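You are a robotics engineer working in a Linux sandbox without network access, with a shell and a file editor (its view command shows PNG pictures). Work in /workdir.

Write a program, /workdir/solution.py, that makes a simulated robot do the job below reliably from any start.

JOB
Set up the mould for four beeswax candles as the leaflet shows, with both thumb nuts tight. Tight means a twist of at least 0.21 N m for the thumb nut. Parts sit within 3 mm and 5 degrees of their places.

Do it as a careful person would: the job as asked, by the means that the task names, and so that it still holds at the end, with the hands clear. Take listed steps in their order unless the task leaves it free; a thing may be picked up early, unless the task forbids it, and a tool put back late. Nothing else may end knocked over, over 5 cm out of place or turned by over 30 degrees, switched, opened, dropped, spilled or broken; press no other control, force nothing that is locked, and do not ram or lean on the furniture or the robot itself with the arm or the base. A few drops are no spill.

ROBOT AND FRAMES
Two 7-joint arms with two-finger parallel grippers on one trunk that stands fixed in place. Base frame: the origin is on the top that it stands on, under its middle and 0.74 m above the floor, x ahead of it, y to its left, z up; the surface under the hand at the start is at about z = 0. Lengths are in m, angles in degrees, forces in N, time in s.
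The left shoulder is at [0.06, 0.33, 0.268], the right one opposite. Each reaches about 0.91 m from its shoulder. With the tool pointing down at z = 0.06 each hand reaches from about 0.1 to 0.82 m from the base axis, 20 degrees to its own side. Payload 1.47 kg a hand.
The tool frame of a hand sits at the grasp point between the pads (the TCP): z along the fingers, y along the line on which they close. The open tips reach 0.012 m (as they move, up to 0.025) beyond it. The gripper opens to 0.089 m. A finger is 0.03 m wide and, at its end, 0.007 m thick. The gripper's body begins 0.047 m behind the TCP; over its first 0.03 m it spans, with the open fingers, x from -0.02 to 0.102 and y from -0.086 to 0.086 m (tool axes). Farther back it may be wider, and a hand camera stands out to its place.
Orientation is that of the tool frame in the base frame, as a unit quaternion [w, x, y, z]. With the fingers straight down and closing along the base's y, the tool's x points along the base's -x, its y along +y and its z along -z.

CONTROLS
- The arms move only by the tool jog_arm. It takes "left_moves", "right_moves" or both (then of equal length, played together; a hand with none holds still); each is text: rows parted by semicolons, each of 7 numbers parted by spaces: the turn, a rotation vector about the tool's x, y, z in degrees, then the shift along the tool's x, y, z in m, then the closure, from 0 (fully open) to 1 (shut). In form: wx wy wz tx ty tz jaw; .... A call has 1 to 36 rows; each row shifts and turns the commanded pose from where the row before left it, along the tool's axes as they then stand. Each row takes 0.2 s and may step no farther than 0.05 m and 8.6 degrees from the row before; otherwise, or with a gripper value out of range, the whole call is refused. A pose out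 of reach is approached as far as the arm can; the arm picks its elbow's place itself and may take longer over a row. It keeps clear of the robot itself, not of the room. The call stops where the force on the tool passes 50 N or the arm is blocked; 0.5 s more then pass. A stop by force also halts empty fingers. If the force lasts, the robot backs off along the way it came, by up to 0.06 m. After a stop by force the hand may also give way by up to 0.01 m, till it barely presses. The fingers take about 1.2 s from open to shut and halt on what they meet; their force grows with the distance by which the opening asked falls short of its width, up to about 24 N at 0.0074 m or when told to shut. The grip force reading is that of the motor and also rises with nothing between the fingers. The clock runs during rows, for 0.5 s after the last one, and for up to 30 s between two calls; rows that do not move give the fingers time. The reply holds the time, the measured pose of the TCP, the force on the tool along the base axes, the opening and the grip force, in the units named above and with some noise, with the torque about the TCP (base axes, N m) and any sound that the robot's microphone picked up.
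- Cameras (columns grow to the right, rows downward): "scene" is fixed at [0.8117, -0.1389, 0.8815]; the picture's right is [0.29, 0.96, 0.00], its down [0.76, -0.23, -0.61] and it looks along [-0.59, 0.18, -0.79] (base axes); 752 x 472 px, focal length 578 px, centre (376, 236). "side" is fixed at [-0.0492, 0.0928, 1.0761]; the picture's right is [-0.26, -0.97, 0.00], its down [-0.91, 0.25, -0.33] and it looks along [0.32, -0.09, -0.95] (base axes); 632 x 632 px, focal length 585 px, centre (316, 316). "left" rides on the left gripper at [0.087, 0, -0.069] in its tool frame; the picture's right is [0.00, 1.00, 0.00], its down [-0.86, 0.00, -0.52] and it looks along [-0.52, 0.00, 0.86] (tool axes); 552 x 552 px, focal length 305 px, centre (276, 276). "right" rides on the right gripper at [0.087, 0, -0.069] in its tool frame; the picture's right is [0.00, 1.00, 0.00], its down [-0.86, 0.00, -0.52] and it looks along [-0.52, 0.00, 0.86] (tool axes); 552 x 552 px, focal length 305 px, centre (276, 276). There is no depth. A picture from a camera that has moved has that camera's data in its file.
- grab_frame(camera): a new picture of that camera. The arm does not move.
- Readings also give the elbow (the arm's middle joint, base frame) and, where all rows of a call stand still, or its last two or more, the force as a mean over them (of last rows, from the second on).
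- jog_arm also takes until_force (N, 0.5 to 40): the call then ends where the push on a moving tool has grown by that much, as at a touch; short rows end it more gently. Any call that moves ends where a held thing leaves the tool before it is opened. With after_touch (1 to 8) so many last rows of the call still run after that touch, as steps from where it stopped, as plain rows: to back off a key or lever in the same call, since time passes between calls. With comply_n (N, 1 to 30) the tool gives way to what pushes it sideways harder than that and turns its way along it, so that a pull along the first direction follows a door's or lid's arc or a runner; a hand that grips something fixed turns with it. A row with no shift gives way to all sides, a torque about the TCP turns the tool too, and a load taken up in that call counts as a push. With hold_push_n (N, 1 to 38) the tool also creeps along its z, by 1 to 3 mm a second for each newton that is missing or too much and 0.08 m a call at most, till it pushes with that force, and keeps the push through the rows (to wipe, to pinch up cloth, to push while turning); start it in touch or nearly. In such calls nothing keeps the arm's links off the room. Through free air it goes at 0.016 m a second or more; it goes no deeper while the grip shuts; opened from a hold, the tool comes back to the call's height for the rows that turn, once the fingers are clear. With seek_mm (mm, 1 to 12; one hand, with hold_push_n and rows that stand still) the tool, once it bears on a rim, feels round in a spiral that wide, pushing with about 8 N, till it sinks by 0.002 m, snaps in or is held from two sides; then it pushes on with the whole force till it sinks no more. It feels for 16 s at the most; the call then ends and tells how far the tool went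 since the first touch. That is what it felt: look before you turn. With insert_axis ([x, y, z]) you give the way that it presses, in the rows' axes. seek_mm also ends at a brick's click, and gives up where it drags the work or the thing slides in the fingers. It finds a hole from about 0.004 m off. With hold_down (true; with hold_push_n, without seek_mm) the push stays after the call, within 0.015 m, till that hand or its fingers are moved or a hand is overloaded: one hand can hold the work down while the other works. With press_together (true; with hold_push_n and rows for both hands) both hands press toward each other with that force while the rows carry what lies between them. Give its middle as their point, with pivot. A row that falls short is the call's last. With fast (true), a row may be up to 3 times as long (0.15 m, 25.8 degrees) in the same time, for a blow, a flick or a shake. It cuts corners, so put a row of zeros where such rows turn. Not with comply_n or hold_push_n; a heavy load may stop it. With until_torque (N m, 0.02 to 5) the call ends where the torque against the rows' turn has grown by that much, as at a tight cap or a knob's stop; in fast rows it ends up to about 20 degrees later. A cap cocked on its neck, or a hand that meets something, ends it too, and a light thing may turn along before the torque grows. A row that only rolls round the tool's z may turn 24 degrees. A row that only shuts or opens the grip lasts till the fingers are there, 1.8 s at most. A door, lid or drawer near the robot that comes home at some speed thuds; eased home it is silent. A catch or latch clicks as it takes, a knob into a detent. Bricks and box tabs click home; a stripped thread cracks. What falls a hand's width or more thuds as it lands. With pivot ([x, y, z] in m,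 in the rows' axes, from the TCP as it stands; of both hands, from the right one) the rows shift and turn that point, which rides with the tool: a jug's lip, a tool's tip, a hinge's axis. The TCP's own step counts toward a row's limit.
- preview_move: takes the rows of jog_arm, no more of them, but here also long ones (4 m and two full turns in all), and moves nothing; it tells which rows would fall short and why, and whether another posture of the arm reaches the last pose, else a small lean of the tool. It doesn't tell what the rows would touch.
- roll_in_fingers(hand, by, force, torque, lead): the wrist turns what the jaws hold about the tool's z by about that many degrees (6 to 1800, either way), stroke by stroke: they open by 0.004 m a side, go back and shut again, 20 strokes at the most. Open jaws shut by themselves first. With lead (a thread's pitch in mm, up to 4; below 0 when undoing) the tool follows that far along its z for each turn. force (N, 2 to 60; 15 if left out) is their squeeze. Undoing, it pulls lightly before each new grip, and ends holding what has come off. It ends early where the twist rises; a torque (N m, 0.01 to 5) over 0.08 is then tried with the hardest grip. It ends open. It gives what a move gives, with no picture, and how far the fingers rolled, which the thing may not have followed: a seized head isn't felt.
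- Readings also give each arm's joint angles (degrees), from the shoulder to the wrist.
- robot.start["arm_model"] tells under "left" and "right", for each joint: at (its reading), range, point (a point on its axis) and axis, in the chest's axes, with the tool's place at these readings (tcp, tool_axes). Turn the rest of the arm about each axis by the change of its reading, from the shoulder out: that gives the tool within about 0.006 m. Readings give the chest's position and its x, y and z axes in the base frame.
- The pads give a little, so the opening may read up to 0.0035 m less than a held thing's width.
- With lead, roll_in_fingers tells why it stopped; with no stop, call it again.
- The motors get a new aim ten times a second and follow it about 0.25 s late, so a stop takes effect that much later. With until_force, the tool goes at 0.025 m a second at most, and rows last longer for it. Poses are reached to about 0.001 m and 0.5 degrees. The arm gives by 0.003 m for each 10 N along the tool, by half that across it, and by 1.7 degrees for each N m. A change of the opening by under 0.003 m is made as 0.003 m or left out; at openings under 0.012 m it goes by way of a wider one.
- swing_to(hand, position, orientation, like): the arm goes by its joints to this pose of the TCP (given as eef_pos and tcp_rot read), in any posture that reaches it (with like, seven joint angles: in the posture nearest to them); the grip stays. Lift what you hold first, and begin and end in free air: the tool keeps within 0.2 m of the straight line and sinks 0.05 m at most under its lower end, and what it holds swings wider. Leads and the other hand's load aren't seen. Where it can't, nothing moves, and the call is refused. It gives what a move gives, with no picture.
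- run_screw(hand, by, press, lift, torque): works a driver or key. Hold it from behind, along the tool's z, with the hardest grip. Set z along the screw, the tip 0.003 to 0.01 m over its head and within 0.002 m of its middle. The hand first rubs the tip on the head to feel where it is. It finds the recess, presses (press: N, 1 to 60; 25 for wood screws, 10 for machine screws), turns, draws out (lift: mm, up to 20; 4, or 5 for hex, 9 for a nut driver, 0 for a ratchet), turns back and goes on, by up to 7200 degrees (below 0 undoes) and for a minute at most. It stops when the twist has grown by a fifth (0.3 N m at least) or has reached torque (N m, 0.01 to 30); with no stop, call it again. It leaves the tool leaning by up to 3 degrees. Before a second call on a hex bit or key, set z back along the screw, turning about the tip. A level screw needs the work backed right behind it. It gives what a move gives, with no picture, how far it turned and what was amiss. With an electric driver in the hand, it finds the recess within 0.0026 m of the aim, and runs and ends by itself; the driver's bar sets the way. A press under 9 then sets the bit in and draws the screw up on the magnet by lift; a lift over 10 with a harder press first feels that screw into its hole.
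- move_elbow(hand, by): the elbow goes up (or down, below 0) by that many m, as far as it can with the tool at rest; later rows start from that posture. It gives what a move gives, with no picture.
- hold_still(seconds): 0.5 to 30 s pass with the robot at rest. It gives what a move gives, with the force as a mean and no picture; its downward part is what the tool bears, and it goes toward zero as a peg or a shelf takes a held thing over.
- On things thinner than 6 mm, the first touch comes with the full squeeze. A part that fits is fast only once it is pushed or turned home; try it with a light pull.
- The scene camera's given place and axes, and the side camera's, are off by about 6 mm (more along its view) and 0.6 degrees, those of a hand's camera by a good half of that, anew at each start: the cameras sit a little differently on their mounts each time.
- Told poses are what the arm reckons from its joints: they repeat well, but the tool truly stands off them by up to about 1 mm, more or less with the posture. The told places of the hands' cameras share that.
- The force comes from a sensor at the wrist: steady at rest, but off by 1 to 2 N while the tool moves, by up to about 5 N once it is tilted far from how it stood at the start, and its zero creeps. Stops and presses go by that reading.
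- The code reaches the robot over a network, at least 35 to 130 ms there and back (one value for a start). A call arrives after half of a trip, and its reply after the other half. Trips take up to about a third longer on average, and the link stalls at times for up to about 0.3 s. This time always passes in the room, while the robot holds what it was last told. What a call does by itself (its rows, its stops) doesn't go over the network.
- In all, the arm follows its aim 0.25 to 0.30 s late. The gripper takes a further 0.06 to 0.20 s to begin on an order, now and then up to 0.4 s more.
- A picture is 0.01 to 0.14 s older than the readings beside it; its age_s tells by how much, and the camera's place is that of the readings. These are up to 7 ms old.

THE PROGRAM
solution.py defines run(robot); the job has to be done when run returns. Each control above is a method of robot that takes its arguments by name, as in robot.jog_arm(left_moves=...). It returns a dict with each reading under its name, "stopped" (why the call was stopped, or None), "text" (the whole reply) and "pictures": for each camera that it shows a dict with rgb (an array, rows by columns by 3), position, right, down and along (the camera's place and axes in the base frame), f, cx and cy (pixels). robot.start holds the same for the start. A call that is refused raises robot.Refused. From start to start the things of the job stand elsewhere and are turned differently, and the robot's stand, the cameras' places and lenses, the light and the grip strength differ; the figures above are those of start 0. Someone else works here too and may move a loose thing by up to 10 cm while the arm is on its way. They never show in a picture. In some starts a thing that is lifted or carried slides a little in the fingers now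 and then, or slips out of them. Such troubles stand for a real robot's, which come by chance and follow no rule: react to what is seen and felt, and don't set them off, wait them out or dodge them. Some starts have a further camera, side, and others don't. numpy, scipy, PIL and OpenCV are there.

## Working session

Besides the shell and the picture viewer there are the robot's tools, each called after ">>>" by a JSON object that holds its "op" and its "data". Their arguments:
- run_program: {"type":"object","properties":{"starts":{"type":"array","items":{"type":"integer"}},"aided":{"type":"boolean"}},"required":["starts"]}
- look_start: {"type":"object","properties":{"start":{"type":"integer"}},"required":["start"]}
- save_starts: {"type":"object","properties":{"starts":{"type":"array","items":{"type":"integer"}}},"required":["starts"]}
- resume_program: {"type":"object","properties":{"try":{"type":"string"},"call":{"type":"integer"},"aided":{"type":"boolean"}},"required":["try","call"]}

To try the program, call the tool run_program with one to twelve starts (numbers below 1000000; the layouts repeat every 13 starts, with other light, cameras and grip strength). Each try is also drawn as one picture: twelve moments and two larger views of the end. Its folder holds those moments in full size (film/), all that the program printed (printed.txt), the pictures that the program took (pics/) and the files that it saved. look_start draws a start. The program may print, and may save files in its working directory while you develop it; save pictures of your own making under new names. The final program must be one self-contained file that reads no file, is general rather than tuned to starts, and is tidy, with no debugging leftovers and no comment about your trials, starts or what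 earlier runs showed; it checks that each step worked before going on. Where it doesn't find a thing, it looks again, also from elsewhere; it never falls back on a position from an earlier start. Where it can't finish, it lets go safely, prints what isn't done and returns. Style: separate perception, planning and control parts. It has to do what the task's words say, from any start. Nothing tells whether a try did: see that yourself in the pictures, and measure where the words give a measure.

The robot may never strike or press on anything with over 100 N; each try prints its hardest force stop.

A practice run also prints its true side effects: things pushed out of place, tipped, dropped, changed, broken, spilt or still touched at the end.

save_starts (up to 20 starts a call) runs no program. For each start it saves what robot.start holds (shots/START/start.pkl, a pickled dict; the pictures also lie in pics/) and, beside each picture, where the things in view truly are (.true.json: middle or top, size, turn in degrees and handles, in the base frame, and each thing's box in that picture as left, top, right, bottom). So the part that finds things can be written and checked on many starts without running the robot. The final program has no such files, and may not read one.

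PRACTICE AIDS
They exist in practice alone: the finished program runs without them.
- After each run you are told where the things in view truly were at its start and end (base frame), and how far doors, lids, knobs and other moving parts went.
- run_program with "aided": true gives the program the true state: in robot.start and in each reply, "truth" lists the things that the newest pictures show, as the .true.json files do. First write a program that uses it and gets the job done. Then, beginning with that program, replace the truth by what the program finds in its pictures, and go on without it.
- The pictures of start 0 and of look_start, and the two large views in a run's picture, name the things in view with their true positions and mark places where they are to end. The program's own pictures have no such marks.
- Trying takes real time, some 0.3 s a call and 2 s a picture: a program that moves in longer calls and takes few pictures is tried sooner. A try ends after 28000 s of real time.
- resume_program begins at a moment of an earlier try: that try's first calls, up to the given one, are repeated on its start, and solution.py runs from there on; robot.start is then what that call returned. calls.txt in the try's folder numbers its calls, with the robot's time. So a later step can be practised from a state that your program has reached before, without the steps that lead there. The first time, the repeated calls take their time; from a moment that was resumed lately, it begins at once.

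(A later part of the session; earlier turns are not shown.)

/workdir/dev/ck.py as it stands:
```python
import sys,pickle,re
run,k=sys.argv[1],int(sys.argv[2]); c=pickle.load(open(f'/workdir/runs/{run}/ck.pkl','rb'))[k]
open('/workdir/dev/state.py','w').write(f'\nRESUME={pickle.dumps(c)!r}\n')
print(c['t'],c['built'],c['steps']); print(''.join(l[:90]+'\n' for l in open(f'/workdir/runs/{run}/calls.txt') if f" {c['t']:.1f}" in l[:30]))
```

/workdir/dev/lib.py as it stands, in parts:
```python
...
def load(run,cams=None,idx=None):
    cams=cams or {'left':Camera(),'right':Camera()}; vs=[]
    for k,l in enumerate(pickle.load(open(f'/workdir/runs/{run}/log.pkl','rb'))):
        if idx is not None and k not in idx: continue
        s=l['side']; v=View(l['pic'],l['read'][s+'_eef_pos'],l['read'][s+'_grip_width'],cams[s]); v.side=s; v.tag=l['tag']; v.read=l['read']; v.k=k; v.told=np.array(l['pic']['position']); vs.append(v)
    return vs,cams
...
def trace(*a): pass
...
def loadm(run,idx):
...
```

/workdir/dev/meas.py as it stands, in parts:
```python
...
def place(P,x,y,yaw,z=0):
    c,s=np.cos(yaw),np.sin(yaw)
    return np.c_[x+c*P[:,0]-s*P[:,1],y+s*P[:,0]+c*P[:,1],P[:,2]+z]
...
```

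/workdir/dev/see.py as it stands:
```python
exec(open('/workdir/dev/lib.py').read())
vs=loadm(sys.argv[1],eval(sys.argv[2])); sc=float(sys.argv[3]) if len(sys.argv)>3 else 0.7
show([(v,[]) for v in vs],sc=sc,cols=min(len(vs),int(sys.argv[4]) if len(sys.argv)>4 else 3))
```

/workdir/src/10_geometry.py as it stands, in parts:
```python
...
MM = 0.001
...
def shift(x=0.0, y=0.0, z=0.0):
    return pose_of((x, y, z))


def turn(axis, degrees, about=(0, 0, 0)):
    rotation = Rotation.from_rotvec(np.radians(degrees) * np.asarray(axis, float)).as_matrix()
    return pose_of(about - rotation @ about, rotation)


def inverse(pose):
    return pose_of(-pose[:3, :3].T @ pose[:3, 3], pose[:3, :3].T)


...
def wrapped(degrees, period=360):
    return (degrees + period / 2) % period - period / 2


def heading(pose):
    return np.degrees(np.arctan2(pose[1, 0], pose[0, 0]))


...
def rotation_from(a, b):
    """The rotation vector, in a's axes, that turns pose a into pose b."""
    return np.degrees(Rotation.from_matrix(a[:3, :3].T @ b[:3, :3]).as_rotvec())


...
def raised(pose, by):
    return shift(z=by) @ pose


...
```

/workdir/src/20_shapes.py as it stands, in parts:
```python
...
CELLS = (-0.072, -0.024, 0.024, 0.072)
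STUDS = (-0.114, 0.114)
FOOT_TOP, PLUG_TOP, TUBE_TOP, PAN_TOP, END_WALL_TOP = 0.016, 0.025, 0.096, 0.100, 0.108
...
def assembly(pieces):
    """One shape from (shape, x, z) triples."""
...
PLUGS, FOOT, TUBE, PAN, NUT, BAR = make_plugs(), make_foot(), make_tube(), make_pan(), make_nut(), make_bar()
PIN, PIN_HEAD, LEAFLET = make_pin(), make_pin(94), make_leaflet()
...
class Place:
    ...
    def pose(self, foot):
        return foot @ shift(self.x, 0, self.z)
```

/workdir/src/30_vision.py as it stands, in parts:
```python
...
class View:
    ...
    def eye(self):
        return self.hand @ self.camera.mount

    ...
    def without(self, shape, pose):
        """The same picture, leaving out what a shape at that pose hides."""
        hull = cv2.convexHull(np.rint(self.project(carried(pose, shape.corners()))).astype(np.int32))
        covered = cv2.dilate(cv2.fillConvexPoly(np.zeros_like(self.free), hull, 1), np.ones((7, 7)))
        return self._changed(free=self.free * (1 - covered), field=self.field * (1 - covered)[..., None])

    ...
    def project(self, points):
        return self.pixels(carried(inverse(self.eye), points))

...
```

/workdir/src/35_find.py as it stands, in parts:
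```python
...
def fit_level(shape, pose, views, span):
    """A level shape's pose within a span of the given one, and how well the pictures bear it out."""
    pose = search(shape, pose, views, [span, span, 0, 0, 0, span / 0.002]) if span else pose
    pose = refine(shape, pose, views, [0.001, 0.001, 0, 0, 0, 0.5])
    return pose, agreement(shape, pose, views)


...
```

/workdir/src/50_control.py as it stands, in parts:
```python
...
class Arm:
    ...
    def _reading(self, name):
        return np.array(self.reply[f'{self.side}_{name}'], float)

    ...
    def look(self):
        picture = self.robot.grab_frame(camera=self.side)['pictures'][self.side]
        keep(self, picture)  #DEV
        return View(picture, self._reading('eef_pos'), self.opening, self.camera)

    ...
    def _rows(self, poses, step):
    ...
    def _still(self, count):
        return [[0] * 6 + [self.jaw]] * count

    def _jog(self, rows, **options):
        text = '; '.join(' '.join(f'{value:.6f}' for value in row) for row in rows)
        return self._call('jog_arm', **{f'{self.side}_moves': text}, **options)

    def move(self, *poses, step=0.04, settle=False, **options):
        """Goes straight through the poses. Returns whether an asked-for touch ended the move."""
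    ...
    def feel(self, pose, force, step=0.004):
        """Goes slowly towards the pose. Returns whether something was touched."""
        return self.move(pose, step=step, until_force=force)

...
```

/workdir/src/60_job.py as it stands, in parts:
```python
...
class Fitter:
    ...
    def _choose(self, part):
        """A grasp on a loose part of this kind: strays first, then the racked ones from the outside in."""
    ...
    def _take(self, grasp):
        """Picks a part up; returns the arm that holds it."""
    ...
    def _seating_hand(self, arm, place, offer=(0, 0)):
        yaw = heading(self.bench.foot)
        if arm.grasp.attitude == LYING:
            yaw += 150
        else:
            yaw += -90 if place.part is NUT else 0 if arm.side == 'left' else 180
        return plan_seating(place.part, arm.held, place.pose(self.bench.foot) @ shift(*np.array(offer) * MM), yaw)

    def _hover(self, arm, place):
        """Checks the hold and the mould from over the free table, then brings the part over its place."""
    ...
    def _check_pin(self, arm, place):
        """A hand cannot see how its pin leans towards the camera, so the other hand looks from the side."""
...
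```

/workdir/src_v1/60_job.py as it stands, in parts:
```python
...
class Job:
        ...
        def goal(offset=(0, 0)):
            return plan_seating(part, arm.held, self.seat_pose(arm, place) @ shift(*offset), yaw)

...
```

```bash
cd /workdir; ls runs/026_start2 | head -20; grep -n " 7[23][0-9]\.\| 74[0-5]\." runs/026_start2/calls.txt | cut -c1-260 | head -40; cat > dev/q1.py <<'E'
exec(open('/workdir/dev/lib.py').read())
vs=loadm('026_start2',range(67,92))
for v in vs:
    if v.tag=='right':
        tip=(v.hand@v.held)[:3,3]*1000 if v.held is not None else 0
        print(v.k,np.array(v.read['right_eef_pos'])*1000,tip,np.array(v.read['right_joint angles']))
E
python3 dev/q1.py; python3 dev/see.py 026_start2 "[68,69,70,71,89,90]" 0.8 3
```

```text
calls.txt
ck.pkl
film
film.png
log.pkl
pics
printed.txt
solution.py
trace.txt
518:518 720.1 s jog_arm
519:519 721.5 s swing_to
520:520 721.6 s grab_frame
521:521 723.2 s swing_to
522:522 724.4 s jog_arm
523:523 726.1 s jog_arm
524:524 728.6 s swing_to
525:525 728.7 s grab_frame
526:526 728.8 s grab_frame
527:527 730.3 s jog_arm
528:528 730.4 s grab_frame
529:529 730.5 s grab_frame
530:530 731.5 s jog_arm
531:531 733.1 s jog_arm
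532:532 734.3 s jog_arm
533:533 734.4 s grab_frame
534:534 734.6 s grab_frame
535:535 735.6 s jog_arm
536:536 737.3 s jog_arm
537:537 738.5 s jog_arm
538:538 738.6 s grab_frame
539:539 738.7 s grab_frame
540:540 739.9 s jog_arm
541:541 741.5 s jog_arm
542:542 742.7 s jog_arm
543:543 742.8 s grab_frame
544:544 743.0 s grab_frame
545:545 744.4 s jog_arm
546:546 744.5 s grab_frame
547:547 744.6 s grab_frame
548:548 745.7 s jog_arm
67 [330.  -58.2 292.7] [330.629 -58.194 169.602] [ -9.5  24.8  75.6  94.2 155.4 -80.2 -18.1]
68 [221.8 -55.2 259.8] [221.478 -53.572 135.59 ] [-23.   26.7 103.6 114.5 153.8 -73.5   3.1]
70 [220.2 -53.7 256.2] [219.892 -51.687 132.045] [-22.2  26.7 103.  114.9 153.7 -72.9   3.1]
72 [220.5 -53.6 256.6] [220.48  -51.761 132.363] [-20.9  26.5 101.9 114.4 153.6 -73.5   3.2]
74 [220.6 -53.3 256.3] [219.913 -52.423 132.178] [-20.   26.7 101.  114.  153.6 -73.9   3.1]
76 [220.4 -54.8 256.4] [220.424 -53.1   132.298] [-21.8  26.7 102.7 114.9 153.5 -73.3   3.5]
78 [220.1 -52.2 255.8] [220.163 -51.083 132.087] [-22.8  26.7 103.9 115.3 153.3 -72.4   3.8]
80 [220.5 -51.9 256. ] [220.558 -50.272 132.285] [-23.5  26.8 104.6 115.6 153.1 -72.    4. ]
82 [222.4 -53.  256.8] [221.939 -52.009 132.658] [-19.9  26.7 100.9 113.9 153.3 -74.    3.4]
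84 [222.  -53.3 256.8] [221.478 -52.643 132.744] [-20.   26.8 101.  114.  153.3 -74.    3.5]
86 [218.3 -53.1 256.4] [217.733 -51.424 132.535] [-21.7  26.8 103.1 114.9 153.5 -73.1   3.8]
88 [331.  -58.4 293.5] [330.575 -56.624 169.608] [ -9.8  25.5  75.9  93.7 155.4 -80.5 -18. ]
89 [220.7 -54.4 259.9] [220.068 -53.177 136.161] [-22.5  26.1 103.2 114.4 154.  -73.5   3.1]
91 [220.2 -53.1 210.6] [219.602 -52.124  87.03 ] [-18.8  26.1  97.5 120.4 151.6 -65.9   4.8]
```

View /workdir/v/a.png

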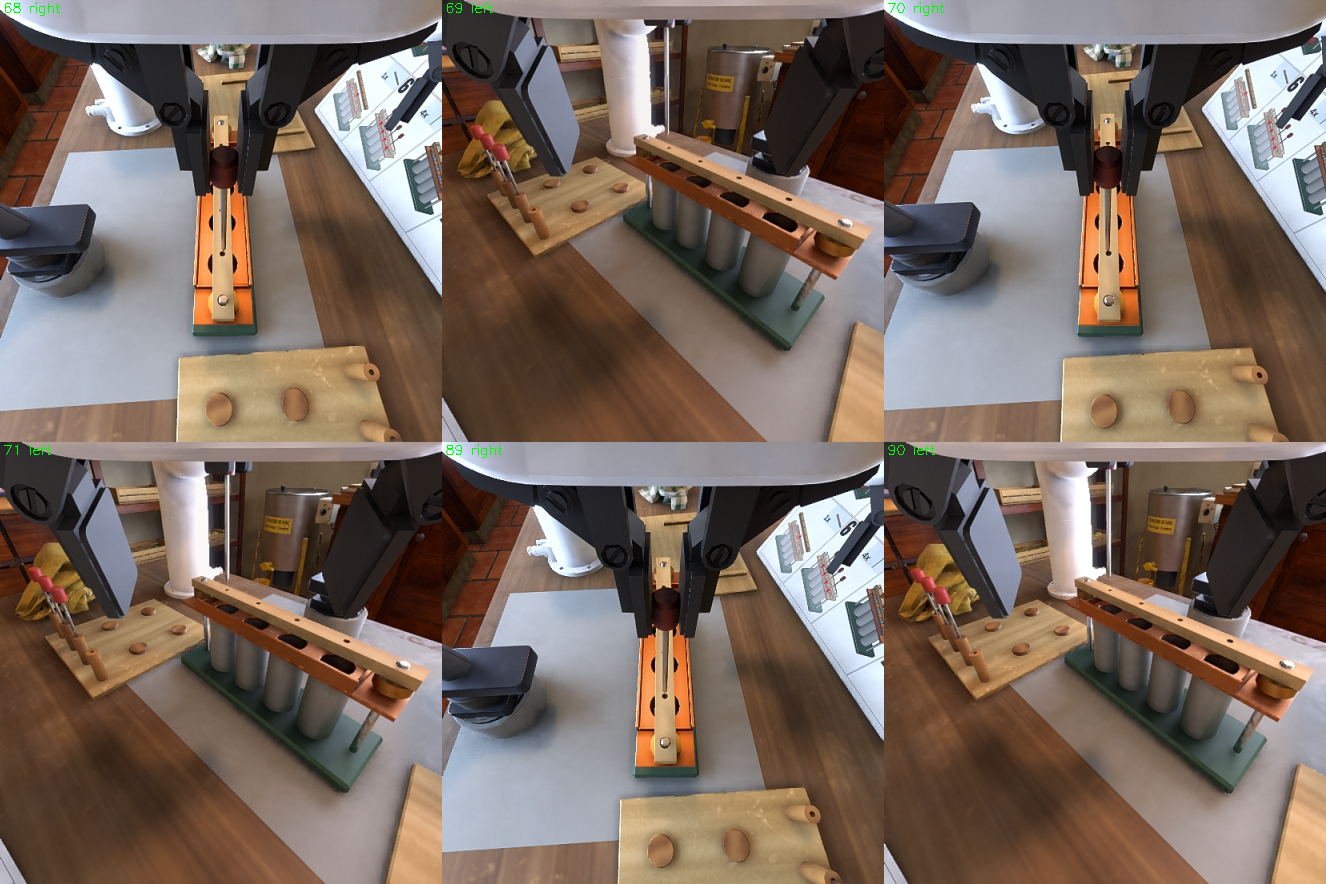

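```bash
cd /workdir; python3 dev/ck.py 026_start2 11; cat dev/build.sh; cat > dev/x1.py <<'E'

def experiment(j,robot):
    b=j.bench; f=j.fitter; place=j.pins[0]
    b.loose=[t for t in b.loose if t.pose[1,3]<0]
    arm=f._take(f._choose(PIN)); f._hover(arm,place); f._check_pin(arm,place)
    hand=f._seating_hand(arm,place); drop=place.entry-place.z
    def rep(tag,goal):
        trace(tag,'tip err',(((arm.pose@arm.held)-(goal@arm.held))[:3,3]*1000).round(2),'tcp',((arm.pose-goal)[:3,3]*1000).round(2),'aim',((arm.pose-arm.aim)[:3,3]*1000).round(2),rotation_from(arm.aim,arm.pose).round(2),arm._reading('joint angles'))
    def raw(goal,step=0.01,**o):
        arm._jog(arm._rows([goal],step),**o); arm.aim=goal
    up=raised(hand,drop+0.012)
    raw(up); rep('arrive',up)
    for k in range(3): arm._jog(arm._still(1)); rep('still',up)
    for d in ((1,0),(0,0),(0,1),(0,0),(-0.5,0),(0,0),(0,-0.5),(0,0)):
        g=shift(d[0]*MM,d[1]*MM)@up; raw(g); rep(f'move{d}',g)
    for k in range(3):
        g=raised(up,-0.008); raw(g,0.002,until_force=1); rep('feel',g)
        arm._jog(arm._still(1)); rep('still',g)
        raw(up,0.02); rep('up',up)
    for k in range(2):
        for i in range(4):
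            g=raised(up,-0.002*(i+1)); raw(g); rep('stepdown',g)
        raw(up,0.02); rep('up',up)
    arm.look()
E
dev/build.sh dev/state.py dev/x1.py; python3 - <<'E'
exec(open('/workdir/dev/lib.py').read())
vs=loadm('026_start2',[70,71,76,77,89,90])
ims=[]
for v in vs:
    if v.tag=='right': tip=(v.hand@v.held)[:3,3]
    c=v.project(tip[None])[0].astype(int); im=v.image[c[1]-25:c[1]+25,c[0]-25:c[0]+25][::-1,::-1,::-1].astype(np.uint8)
    ims.append(cv2.resize(im,None,fx=7,fy=7,interpolation=cv2.INTER_CUBIC))
cv2.imwrite('/workdir/v/a.png',np.vstack([np.hstack(ims[0::2]),np.hstack(ims[1::2])]))
E
```

```text
703.9 [0, 1, 2, 3, 4, 5, 6, 7] 2
507 703.9 s jog_arm


#!/bin/bash
# build.sh [final | extra files]
cd /workdir
if [ "$1" = final ]; then cat src/*.py | grep -v '#DEV' | sed -e :a -e '/^\n*$/{$d;N;ba' -e '}' > solution.py
else cat src/*.py "$@" dev/shim.py > solution.py; fi
python3 -c "import solution" && echo built $(wc -l < solution.py)
built 1738
```

View /workdir/v/a.png

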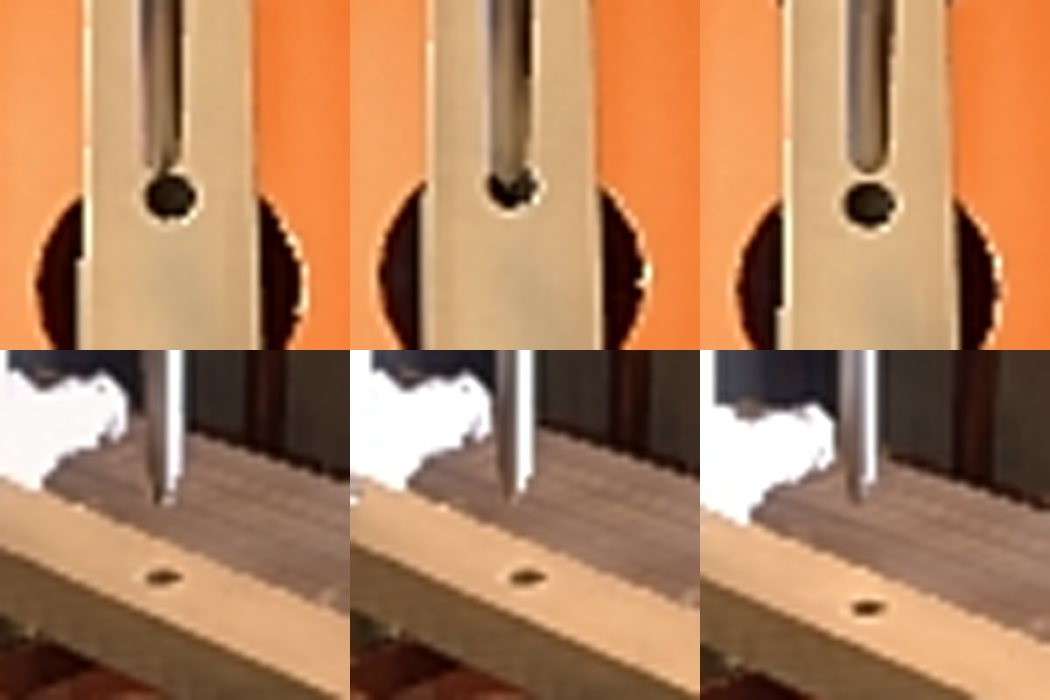

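>>> {"op": "resume_program", "data": {"try": "026_start2", "call": 507}}

```text
start 2: the program ran to its end; ended at 755 s after 50 calls; force stops 0; side effects: cm pin0 is still touched; picture: runs/027_start2/film.png
truly, at the start (base frame, m): mould foot middle [0.224, 0.02, 0.063], turned -93.0 degrees; mould tube middle [0.208, -0.18, 0.048], turned -90.0 degrees; wick pin middle [0.358, -0.156, 0.065], turned -90.0 degrees; mould tube middle [0.208, -0.28, 0.048], turned -90.0 degrees; wick pin middle [0.358, -0.206, 0.065], turned -90.0 degrees; mould tube middle [0.288, -0.18, 0.048], turned -90.0 degrees; wick pin middle [0.357, -0.255, 0.065], turned -90.0 degrees; mould tube middle [0.288, -0.28, 0.048], turned -90.0 degrees; wick pin middle [0.357, -0.306, 0.065], turned -90.0 degrees; pouring pan middle [0.349, 0.337, 0.025], turned -85.0 degrees; wick bar middle [0.277, 0.33, 0.021], turned -85.0 degrees; thumb nut middle [0.213, 0.375, 0.015], turned -85.0 degrees; thumb nut middle [0.222, 0.275, 0.015], turned -85.0 degrees; mould leaflet middle [0.568, 0.127, 0.133], turned -80.0 degrees; mould pan board middle [0.289, 0.332, 0.008], turned -85.0 degrees; mould tube board middle [0.273, -0.23, 0.027], turned -90.0 degrees
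truly, at the end (base frame, m): mould foot middle [0.224, 0.02, 0.063], turned -93.0 degrees; mould tube middle [0.223, -0.005, 0.056], turned 132.0 degrees; wick pin middle [0.22, -0.054, 0.194], turned -94.0 degrees; mould tube middle [0.221, -0.053, 0.056], turned 162.0 degrees; wick pin middle [0.358, -0.206, 0.065], turned -90.0 degrees; mould tube middle [0.228, 0.091, 0.056], turned 144.0 degrees; wick pin middle [0.357, -0.255, 0.065], turned -90.0 degrees; mould tube middle [0.226, 0.043, 0.056], turned 163.0 degrees; wick pin middle [0.357, -0.306, 0.065], turned -90.0 degrees; pouring pan middle [0.224, 0.019, 0.104], turned -93.0 degrees; wick bar middle [0.224, 0.019, 0.119], turned -93.0 degrees; thumb nut middle [0.219, -0.094, 0.107], turned -140.0 degrees; thumb nut middle [0.23, 0.133, 0.107], turned -105.0 degrees; mould leaflet middle [0.568, 0.127, 0.133], turned -80.0 degrees; mould tube board middle [0.273, -0.23, 0.027], turned -90.0 degrees; mould pan board middle [0.289, 0.332, 0.008], turned -85.0 degrees
end t 755.2
```

```bash
cd /workdir; cat runs/027_start2/trace.txt
```

```text
t0 p-1 plan  pin:uprR[ 358 -156   65]t0e1.00h1.0 [right 0.015 0 90 0 False]
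t713 p0 see <-0.6 1.4 0.0|0.0 0.0 0.0> 0.88 0.67 0.88
t716 p1 see <-0.0 0.2 0.0|0.0 0.0 0.0> 0.93 0.56 0.97
t717 p1 took wick pin right <357.2 -154.8 130.7|-127.4 127.0 -0.2> 14.7 28.4
t720 p2 hold <-0.4 -0.1 0.2|-0.3 0.4 0.0> 0.87
t720 p2 mould <-0.1 1.4 0.0|0.0 0.0 -0.2> 0.92
t727 p4 bar <0.9 -0.3 0.0|0.0 0.0 0.2> 0.89 1
t727 p4 hold <1.0 0.3 -0.0|0.1 -0.5 -0.0> 0.84
t728 p4 arrive tip err [-0.18  0.2   0.08] tcp [-0.55 -0.37  0.07] aim [-0.55 -0.37  0.07] [ 0.16 -0.28  0.2 ] [-21.8  25.6 102.7 114.4 153.8 -73.3   3.4]
t729 p4 still tip err [-0.07  0.2   0.08] tcp [-0.45 -0.37  0.07] aim [-0.45 -0.37  0.07] [ 0.16 -0.28  0.28] [-21.8  25.6 102.7 114.4 153.8 -73.3   3.4]
t730 p4 still tip err [-0.07  0.2   0.08] tcp [-0.45 -0.37  0.07] aim [-0.45 -0.37  0.07] [ 0.16 -0.28  0.28] [-21.8  25.6 102.7 114.4 153.8 -73.3   3.4]
t731 p4 still tip err [-0.07  0.2   0.08] tcp [-0.45 -0.37  0.07] aim [-0.45 -0.37  0.07] [ 0.16 -0.28  0.28] [-21.8  25.6 102.7 114.4 153.8 -73.3   3.4]
t732 p4 move(1, 0) tip err [ 0.49  0.12 -0.23] tcp [-0.05 -0.27 -0.23] aim [-0.05 -0.27 -0.23] [ 0.24 -0.2   0.2 ] [-21.6  25.7 102.3 114.2 153.7 -73.3   3.2]
t733 p4 move(0, 0) tip err [ 0.53  1.2  -0.52] tcp [ 0.15  0.63 -0.53] aim [ 0.15  0.63 -0.53] [ 0.16 -0.28  0.36] [-21.4  25.6 102.2 114.2 153.8 -73.3   3.3]
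t734 p4 move(0, 1) tip err [ 0.53  0.2  -0.42] tcp [ 0.15 -0.37 -0.43] aim [ 0.15 -0.37 -0.43] [ 0.16 -0.28  0.36] [-21.4  25.7 102.2 114.2 153.8 -73.3   3.3]
t734 p4 move(0, 0) tip err [ 0.53  1.2  -0.42] tcp [ 0.15  0.63 -0.43] aim [ 0.15  0.63 -0.43] [ 0.16 -0.28  0.36] [-21.4  25.7 102.2 114.2 153.8 -73.3   3.3]
t735 p4 move(-0.5, 0) tip err [ 0.43  0.2  -0.52] tcp [ 0.05 -0.37 -0.53] aim [ 0.05 -0.37 -0.53] [ 0.16 -0.28  0.36] [-21.8  25.7 102.6 114.5 153.8 -73.2   3.4]
t736 p4 move(0, 0) tip err [-0.07  0.3  -0.42] tcp [-0.45 -0.27 -0.43] aim [-0.45 -0.27 -0.43] [ 0.16 -0.28  0.36] [-21.8  25.7 102.6 114.4 153.8 -73.2   3.4]
t737 p4 move(0, -0.5) tip err [-0.07  0.8  -0.42] tcp [-0.45  0.23 -0.43] aim [-0.45  0.23 -0.43] [ 0.16 -0.28  0.36] [-21.8  25.6 102.6 114.4 153.8 -73.2   3.4]
t738 p4 move(0, 0) tip err [-0.07  0.3  -0.42] tcp [-0.45 -0.27 -0.43] aim [-0.45 -0.27 -0.43] [ 0.16 -0.28  0.36] [-21.8  25.6 102.6 114.4 153.8 -73.2   3.4]
t739 p4 feel tip err [-0.07  0.5  -0.02] tcp [-0.45 -0.07 -0.03] aim [-0.45 -0.07 -0.03] [ 0.16 -0.28  0.36] [-21.3  25.7 101.8 115.4 153.5 -72.1   3.6]
t740 p4 still tip err [-0.07  0.6   0.08] tcp [-0.45  0.03  0.07] aim [-0.45  0.03  0.07] [ 0.16 -0.28  0.36] [-21.3  25.7 101.8 115.4 153.5 -72.1   3.6]
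t741 p4 up tip err [-0.72 -0.05  0.57] tcp [-0.55  0.23  0.57] aim [-0.55  0.23  0.57] [-0.07  0.13  0.2 ] [-20.9  25.8 102.  114.  153.9 -73.7   3.3]
t742 p4 feel tip err [-0.42  0.05 -0.03] tcp [-0.25  0.33 -0.03] aim [-0.25  0.33 -0.03] [-0.07  0.13  0.2 ] [-20.4  25.9 101.  115.  153.6 -72.5   3.6]
t743 p4 still tip err [-0.42  0.05  0.07] tcp [-0.25  0.33  0.07] aim [-0.25  0.33  0.07] [-0.07  0.13  0.2 ] [-20.4  25.8 101.  115.  153.6 -72.5   3.6]
t744 p4 up tip err [-0.42 -0.45 -0.13] tcp [-0.25 -0.17 -0.13] aim [-0.25 -0.17 -0.13] [-0.07  0.13  0.2 ] [-20.8  25.9 101.8 114.1 153.8 -73.6   3.4]
t745 p4 feel tip err [-0.52 -0.15  0.07] tcp [-0.35  0.13  0.07] aim [-0.35  0.13  0.07] [-0.07  0.13  0.2 ] [-20.4  25.9 101.1 115.  153.5 -72.5   3.6]
t746 p4 still tip err [-0.52 -0.05  0.17] tcp [-0.35  0.23  0.17] aim [-0.35  0.23  0.17] [-0.07  0.13  0.2 ] [-20.4  25.9 101.1 115.  153.5 -72.5   3.6]
t747 p4 up tip err [-0.72 -0.25 -0.33] tcp [-0.55  0.03 -0.33] aim [-0.55  0.03 -0.33] [-0.07  0.13  0.2 ] [-20.9  25.9 101.9 114.1 153.8 -73.7   3.4]
t748 p4 stepdown tip err [-0.42 -0.25 -0.03] tcp [-0.25  0.03 -0.03] aim [-0.25  0.03 -0.03] [-0.07  0.13  0.2 ] [-20.8  25.9 101.7 114.3 153.7 -73.4   3.5]
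t749 p4 stepdown tip err [-0.32 -0.35 -0.33] tcp [-0.15 -0.07 -0.33] aim [-0.15 -0.07 -0.33] [-0.07  0.13  0.2 ] [-20.7  25.9 101.5 114.6 153.6 -73.1   3.6]
t750 p4 stepdown tip err [-0.52 -0.35 -0.43] tcp [-0.35 -0.07 -0.43] aim [-0.35 -0.07 -0.43] [-0.07  0.13  0.2 ] [-20.6  26.  101.3 114.9 153.5 -72.8   3.6]
t750 p4 stepdown tip err [-0.42 -0.35  0.27] tcp [-0.25 -0.07  0.27] aim [-0.25 -0.07  0.27] [-0.07  0.13  0.2 ] [-20.5  26.  101.2 115.  153.5 -72.6   3.7]
t751 p4 up tip err [-0.89 -0.07  0.07] tcp [-0.55  0.03  0.07] aim [-0.55  0.03  0.07] [-0.16  0.06  0.2 ] [-20.8  26.  101.9 114.  153.7 -73.8   3.5]
t752 p4 stepdown tip err [-0.72 -0.35 -0.13] tcp [-0.55 -0.07 -0.13] aim [-0.55 -0.07 -0.13] [-0.07  0.13  0.2 ] [-20.7  26.  101.7 114.3 153.7 -73.4   3.6]
t753 p4 stepdown tip err [-0.72 -0.05 -0.33] tcp [-0.55  0.23 -0.33] aim [-0.55  0.23 -0.33] [-0.07  0.13  0.2 ] [-20.6  26.  101.5 114.6 153.6 -73.1   3.7]
t754 p4 stepdown tip err [-0.62 -0.45 -0.63] tcp [-0.45 -0.17 -0.63] aim [-0.45 -0.17 -0.63] [-0.07  0.13  0.2 ] [-20.4  26.  101.2 114.9 153.5 -72.8   3.7]
t754 p4 stepdown tip err [-0.82 -0.15  0.47] tcp [-0.65  0.13  0.47] aim [-0.65  0.13  0.47] [-0.07  0.13  0.2 ] [-20.4  26.  101.2 115.  153.4 -72.6   3.8]
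t755 p4 up tip err [-0.82 -0.45  0.07] tcp [-0.65 -0.17  0.07] aim [-0.65 -0.17  0.07] [-0.07  0.13  0.2 ] [-20.8  26.  102.  114.1 153.7 -73.8   3.6]
```

```bash
cd /workdir; cat > dev/x1.py <<'E'

def experiment(j,robot):
    b=j.bench; f=j.fitter; place=j.pins[0]
    b.loose=[t for t in b.loose if t.pose[1,3]<0]
    arm=f._take(f._choose(PIN)); f._hover(arm,place); f._check_pin(arm,place)
    drop=place.entry-place.z
    for off in ((0,0),(0,1),(0,-1),(1,0),(-1,0),(0,1.7),(0,-1.7),(1.7,0),(-1.7,0),(0,2.5),(0,-2.5),(2.5,0),(-2.5,0)):
        f._check_pin(arm,place)
        hand=f._seating_hand(arm,place,off)
        arm.move(raised(hand,drop+0.004),step=0.01)
        e0=(inverse(place.pose(b.foot))@arm.pose@arm.held)[:3,3]*1000
        out=[]
        for force in (1,3,3):
            t=arm.feel(raised(hand,drop-0.007),force,0.002)
            e=(inverse(place.pose(b.foot))@arm.pose@arm.held)[:3,3]*1000
            out.append((t,(e-(0,0,96.5)).round(1),arm._reading('contact_force')))
            if not t: break
        trace('OFF',off,e0[:2].round(1),*out)
        arm.move(raised(arm.aim,place.entry+0.008-(arm.aim@arm.held)[2,3]),step=0.02,settle=True)
E
dev/build.sh dev/state.py dev/x1.py
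```

```text
built 1733
```

>>> {"op": "resume_program", "data": {"try": "026_start2", "call": 507}}

```text
start 2: the program ran to its end; ended at 794 s after 92 calls; force stops 0; side effects: cm pin0 is still touched; picture: runs/028_start2/film.png
truly, at the start (base frame, m): mould foot middle [0.224, 0.02, 0.063], turned -93.0 degrees; mould tube middle [0.208, -0.18, 0.048], turned -90.0 degrees; wick pin middle [0.358, -0.156, 0.065], turned -90.0 degrees; mould tube middle [0.208, -0.28, 0.048], turned -90.0 degrees; wick pin middle [0.358, -0.206, 0.065], turned -90.0 degrees; mould tube middle [0.288, -0.18, 0.048], turned -90.0 degrees; wick pin middle [0.357, -0.255, 0.065], turned -90.0 degrees; mould tube middle [0.288, -0.28, 0.048], turned -90.0 degrees; wick pin middle [0.357, -0.306, 0.065], turned -90.0 degrees; pouring pan middle [0.349, 0.337, 0.025], turned -85.0 degrees; wick bar middle [0.277, 0.33, 0.021], turned -85.0 degrees; thumb nut middle [0.213, 0.375, 0.015], turned -85.0 degrees; thumb nut middle [0.222, 0.275, 0.015], turned -85.0 degrees; mould leaflet middle [0.568, 0.127, 0.133], turned -80.0 degrees; mould pan board middle [0.289, 0.332, 0.008], turned -85.0 degrees; mould tube board middle [0.273, -0.23, 0.027], turned -90.0 degrees
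truly, at the end (base frame, m): mould foot middle [0.224, 0.02, 0.063], turned -93.0 degrees; mould tube middle [0.223, -0.005, 0.056], turned 132.0 degrees; wick pin middle [0.22, -0.052, 0.191], turned -93.0 degrees; mould tube middle [0.221, -0.053, 0.056], turned 162.0 degrees; wick pin middle [0.358, -0.206, 0.065], turned -90.0 degrees; mould tube middle [0.228, 0.091, 0.056], turned 144.0 degrees; wick pin middle [0.357, -0.255, 0.065], turned -90.0 degrees; mould tube middle [0.226, 0.043, 0.056], turned 163.0 degrees; wick pin middle [0.357, -0.306, 0.065], turned -90.0 degrees; pouring pan middle [0.224, 0.019, 0.104], turned -93.0 degrees; wick bar middle [0.223, 0.02, 0.119], turned -93.0 degrees; thumb nut middle [0.219, -0.094, 0.107], turned -140.0 degrees; thumb nut middle [0.23, 0.133, 0.107], turned -105.0 degrees; mould leaflet middle [0.568, 0.127, 0.133], turned -80.0 degrees; mould tube board middle [0.273, -0.23, 0.027], turned -90.0 degrees; mould pan board middle [0.289, 0.332, 0.008], turned -85.0 degrees
end t 793.5
```

```bash
cd /workdir; grep -v " bar " runs/028_start2/trace.txt
```

```text
t0 p-1 plan  pin:uprR[ 358 -156   65]t0e1.00h1.0 [right 0.015 0 90 0 False]
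t713 p0 see <-0.6 1.4 0.0|0.0 0.0 0.0> 0.87 0.68 0.87
t716 p1 see <0.0 0.1 0.0|0.0 0.0 0.0> 0.93 0.56 0.98
t717 p1 took wick pin right <356.8 -154.7 130.6|127.4 -127.0 -0.2> 15.2 27.5
t720 p2 hold <-1.2 -1.2 -0.9|-0.9 1.4 0.0> 0.89
t720 p2 mould <-0.4 1.5 0.0|0.0 0.0 -0.2> 0.91
t727 p4 hold <-0.5 0.0 0.0|0.1 0.2 -0.0> 0.9
t727 p6 hold <0.4 0.0 -0.1|0.0 -0.2 -0.0> 0.9
t731 p6 OFF [0 0] [ 0.2 -0.1] [False [ 0.1  0.2 -7.3] [ 0.2  0.1 -0.3]]
t732 p8 hold <0.0 0.0 0.2|0.1 -0.1 -0.0> 0.9
t735 p8 OFF [0 1] [-0.5  0.9] [False [-0.6  0.7 -6.4] [ 0.6  0.1 -0.6]]
t736 p10 hold <0.1 0.1 0.0|0.0 -0.0 0.0> 0.88
t741 p10 OFF [0 -1] [-1.1 -1.3] [True [-0.7 -1.4 -1.6] [ 0.5 -0.4 -0.6]] [False [-0.3 -0.7 -6.9] [ 1.2  0.  -0.2]]
t742 p12 hold <-0.3 0.5 -0.2|0.2 0.2 0.0> 0.86
t745 p12 OFF [1 0] [0.3 0.3] [False [ 0.3  0.1 -6.8] [ 0.3  0.  -0.3]]
t746 p14 hold <0.7 -0.4 0.3|-0.1 -0.5 -0.0> 0.82
t749 p14 OFF [-1 0] [-1.5  0.7] [False [-1.1  0.5 -6.1] [ 0.3  0.1 -0.5]]
t750 p16 hold <-0.1 -0.1 -0.2|-0.0 0.2 0.0> 0.88
t754 p16 OFF [0 1.7] [0.4 0.9] [False [-0.2  1.1 -6.2] [ 0.5 -0.2 -0.4]]
t755 p18 hold <0.2 0.0 -0.0|0.0 -0.1 -0.0> 0.92
t756 p18 miss [-0.8  0.3  1.2] [-0.   0.1  0.3]
t760 p18 OFF [0 -1.7] [-0.4 -2.5] [True [-0.4 -1.9 -1.4] [ 0.4 -0.3  0. ]] [True [-0.5 -1.7 -1.4] [ 0.3 -0.1  0.1]] [True [-0.6 -1.7 -1.4] [ 0.3  0.1 -0.3]]
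t762 p20 hold <-0.5 0.3 -0.1|0.1 0.3 0.0> 0.88
t765 p20 OFF [1.7 0] [2.2 0.5] [False [ 2.6 -0.4 -6.9] [ 0.5  0.1 -0.7]]
t766 p22 hold <1.5 0.0 0.3|0.1 -0.9 -0.0> 0.88
t769 p22 OFF [-1.7 0] [-0.8 -0. ] [False [-1.2 -0.7 -6.6] [ 0.3 -0.2 -0.7]]
t770 p24 hold <0.8 -0.0 0.0|-0.0 -0.4 -0.0> 0.84
t775 p24 OFF [0 2.5] [0.8 2.7] [True [ 0.8  3.2 -1.3] [ 0.5 -0.1 -0.1]] [True [ 0.8  3.  -1.3] [ 0.8 -0.4 -0.1]] [True [ 0.2  1.9 -1.3] [ 0.6 -0.5 -0.6]]
t776 p26 hold <-0.6 -0.0 0.0|-0.0 0.3 0.0> 0.81
t782 p26 OFF [0 -2.5] [ 0.6 -2.9] [True [ 0.1 -3.  -1.3] [ 0.7 -0.1  0.3]] [True [ 0.2 -3.  -1.3] [0.3 0.  0. ]] [True [-0.2 -2.9 -1.3] [ 0.4 -0.2  0. ]]
t783 p28 hold <-0.0 0.0 -0.0|0.0 0.1 0.0> 0.81
t788 p28 OFF [2.5 0] [3.2 0.9] [True [ 2.6  1.1 -1.3] [ 0.4 -0.3  0. ]] [True [ 2.9  1.2 -1.3] [ 0.5 -0.2  0. ]] [True [ 2.7  0.9 -1.3] [ 0.2 -0.1 -0.1]]
t789 p30 hold <0.3 -0.0 0.0|0.0 -0.1 -0.0> 0.86
t792 p30 OFF [-2.5 0] [-2.2  0. ] [False [-2.2 -0.1 -7. ] [ 0.4 -0.2 -0.3]]
```

```bash
cd /workdir; cat > dev/q2.py <<'E'
exec(open('/workdir/dev/lib.py').read())
ck=pickle.load(open('/workdir/runs/026_start2/ck.pkl','rb'))
tub=[(FOOT,0,0),(PLUGS,0,0)]+[(TUBE,x,FOOT_TOP) for x in CELLS]
true=shift(0.2243,0.0198)@turn(Z,-93)
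for name,idx,part,pieces in (('pan',[38,39,40,41],PAN,tub),('nut',[44,45,46,49,50,51],NUT,tub+[(PAN,0,TUBE_TOP)]),('bar',[58,59,60,61,62,63,64],BAR,tub+[(PAN,0,TUBE_TOP)]+[(NUT,x,PAN_TOP) for x in STUDS])):
    for v in loadm('026_start2',idx):
        held=v.held if v.read[v.tag+'_grip_force']>10 else None
        w=v.without(part,v.hand@held) if held is not None else v
        out=[]
        for sh in (assembly(pieces),assembly(pieces[-3:] if part is BAR else pieces[-1:]) if part is not PAN else assembly(pieces[2:])):
            p,s=fit_level(sh,true,[w],0.002); d=inverse(true)@p; out.append(f'{d[0,3]*1000:5.1f} {d[1,3]*1000:5.1f} {heading(d):5.2f} s{s:.2f}')
        h=inverse(true)@v.hand@held if held is not None else np.eye(4)
        print(name,v.k,out,f'held {h[0,3]*1000:5.1f} {h[1,3]*1000:5.1f} {wrapped(heading(h),180):5.2f}')
E
python3 dev/q2.py;  python3 dev/see.py 026_start2 "[39,45,50,51,59,63]" 0.8 3
```

```text
pan 38 ['  0.7  -0.1  0.07 s1.02', '  0.7  -0.1  0.09 s1.04'] held   0.1 111.1 -0.11
pan 39 ['  0.0   0.0 -0.00 s0.00', '  0.0   0.0 -0.00 s0.00'] held   0.8  -0.9  0.03
pan 40 ['  0.0   0.0 -0.00 s0.00', '  0.0   0.0 -0.00 s0.00'] held   0.7  -0.4  0.03
pan 41 ['  1.9  -1.8 -0.51 s0.32', ' -1.5  -0.5 -0.27 s0.25'] held   0.0   0.0  0.00
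nut 44 ['  1.2  -0.1  0.22 s0.88', '  1.2  -0.3  0.20 s0.91'] held -113.2  59.9 -89.78
nut 45 ['  0.7   0.2  0.10 s0.81', '  1.4   0.7  0.76 s0.87'] held -113.0  -1.2 -89.83
nut 46 ['  0.5  -0.1  0.24 s0.82', '  1.0   0.2  0.36 s0.86'] held   0.0   0.0  0.00
nut 49 [' -0.0  -1.1 -0.09 s0.85', '  1.0  -1.4 -0.20 s0.93'] held 115.2  60.1 -89.67
nut 50 ['  1.0  -1.0 -0.21 s0.85', '  1.0  -1.1 -0.13 s1.00'] held 113.5  -1.3 -89.96
nut 51 ['  1.0  -1.0 -0.02 s0.81', '  1.1  -1.5  0.11 s0.93'] held   0.0   0.0  0.00
bar 58 ['  1.0  -0.9  0.16 s0.91', '  1.0  -1.0  0.10 s0.94'] held  -0.0 109.0  0.26
bar 59 ['  0.5  -0.1  0.33 s0.84', '  0.5  -0.1  0.33 s0.84'] held   0.7  -0.8  0.20
bar 60 ['  0.5  -0.1  0.22 s0.80', '  0.5  -0.1  0.22 s0.80'] held   0.7  -0.9  0.18
bar 61 ['  0.7  -0.0  0.24 s0.80', '  0.7  -0.0  0.24 s0.80'] held   2.0  -0.9  0.23
bar 62 ['  0.6  -0.3  0.15 s0.85', '  0.6  -0.3  0.15 s0.85'] held   2.7  -0.4  0.24
bar 63 ['  0.6  -0.1  0.16 s0.79', '  0.6  -0.1  0.16 s0.79'] held   0.1  -0.9  0.21
bar 64 ['  0.3  -0.3  0.17 s0.54', ' -0.0  -0.2  0.17 s0.54'] held   0.0   0.0  0.00
```

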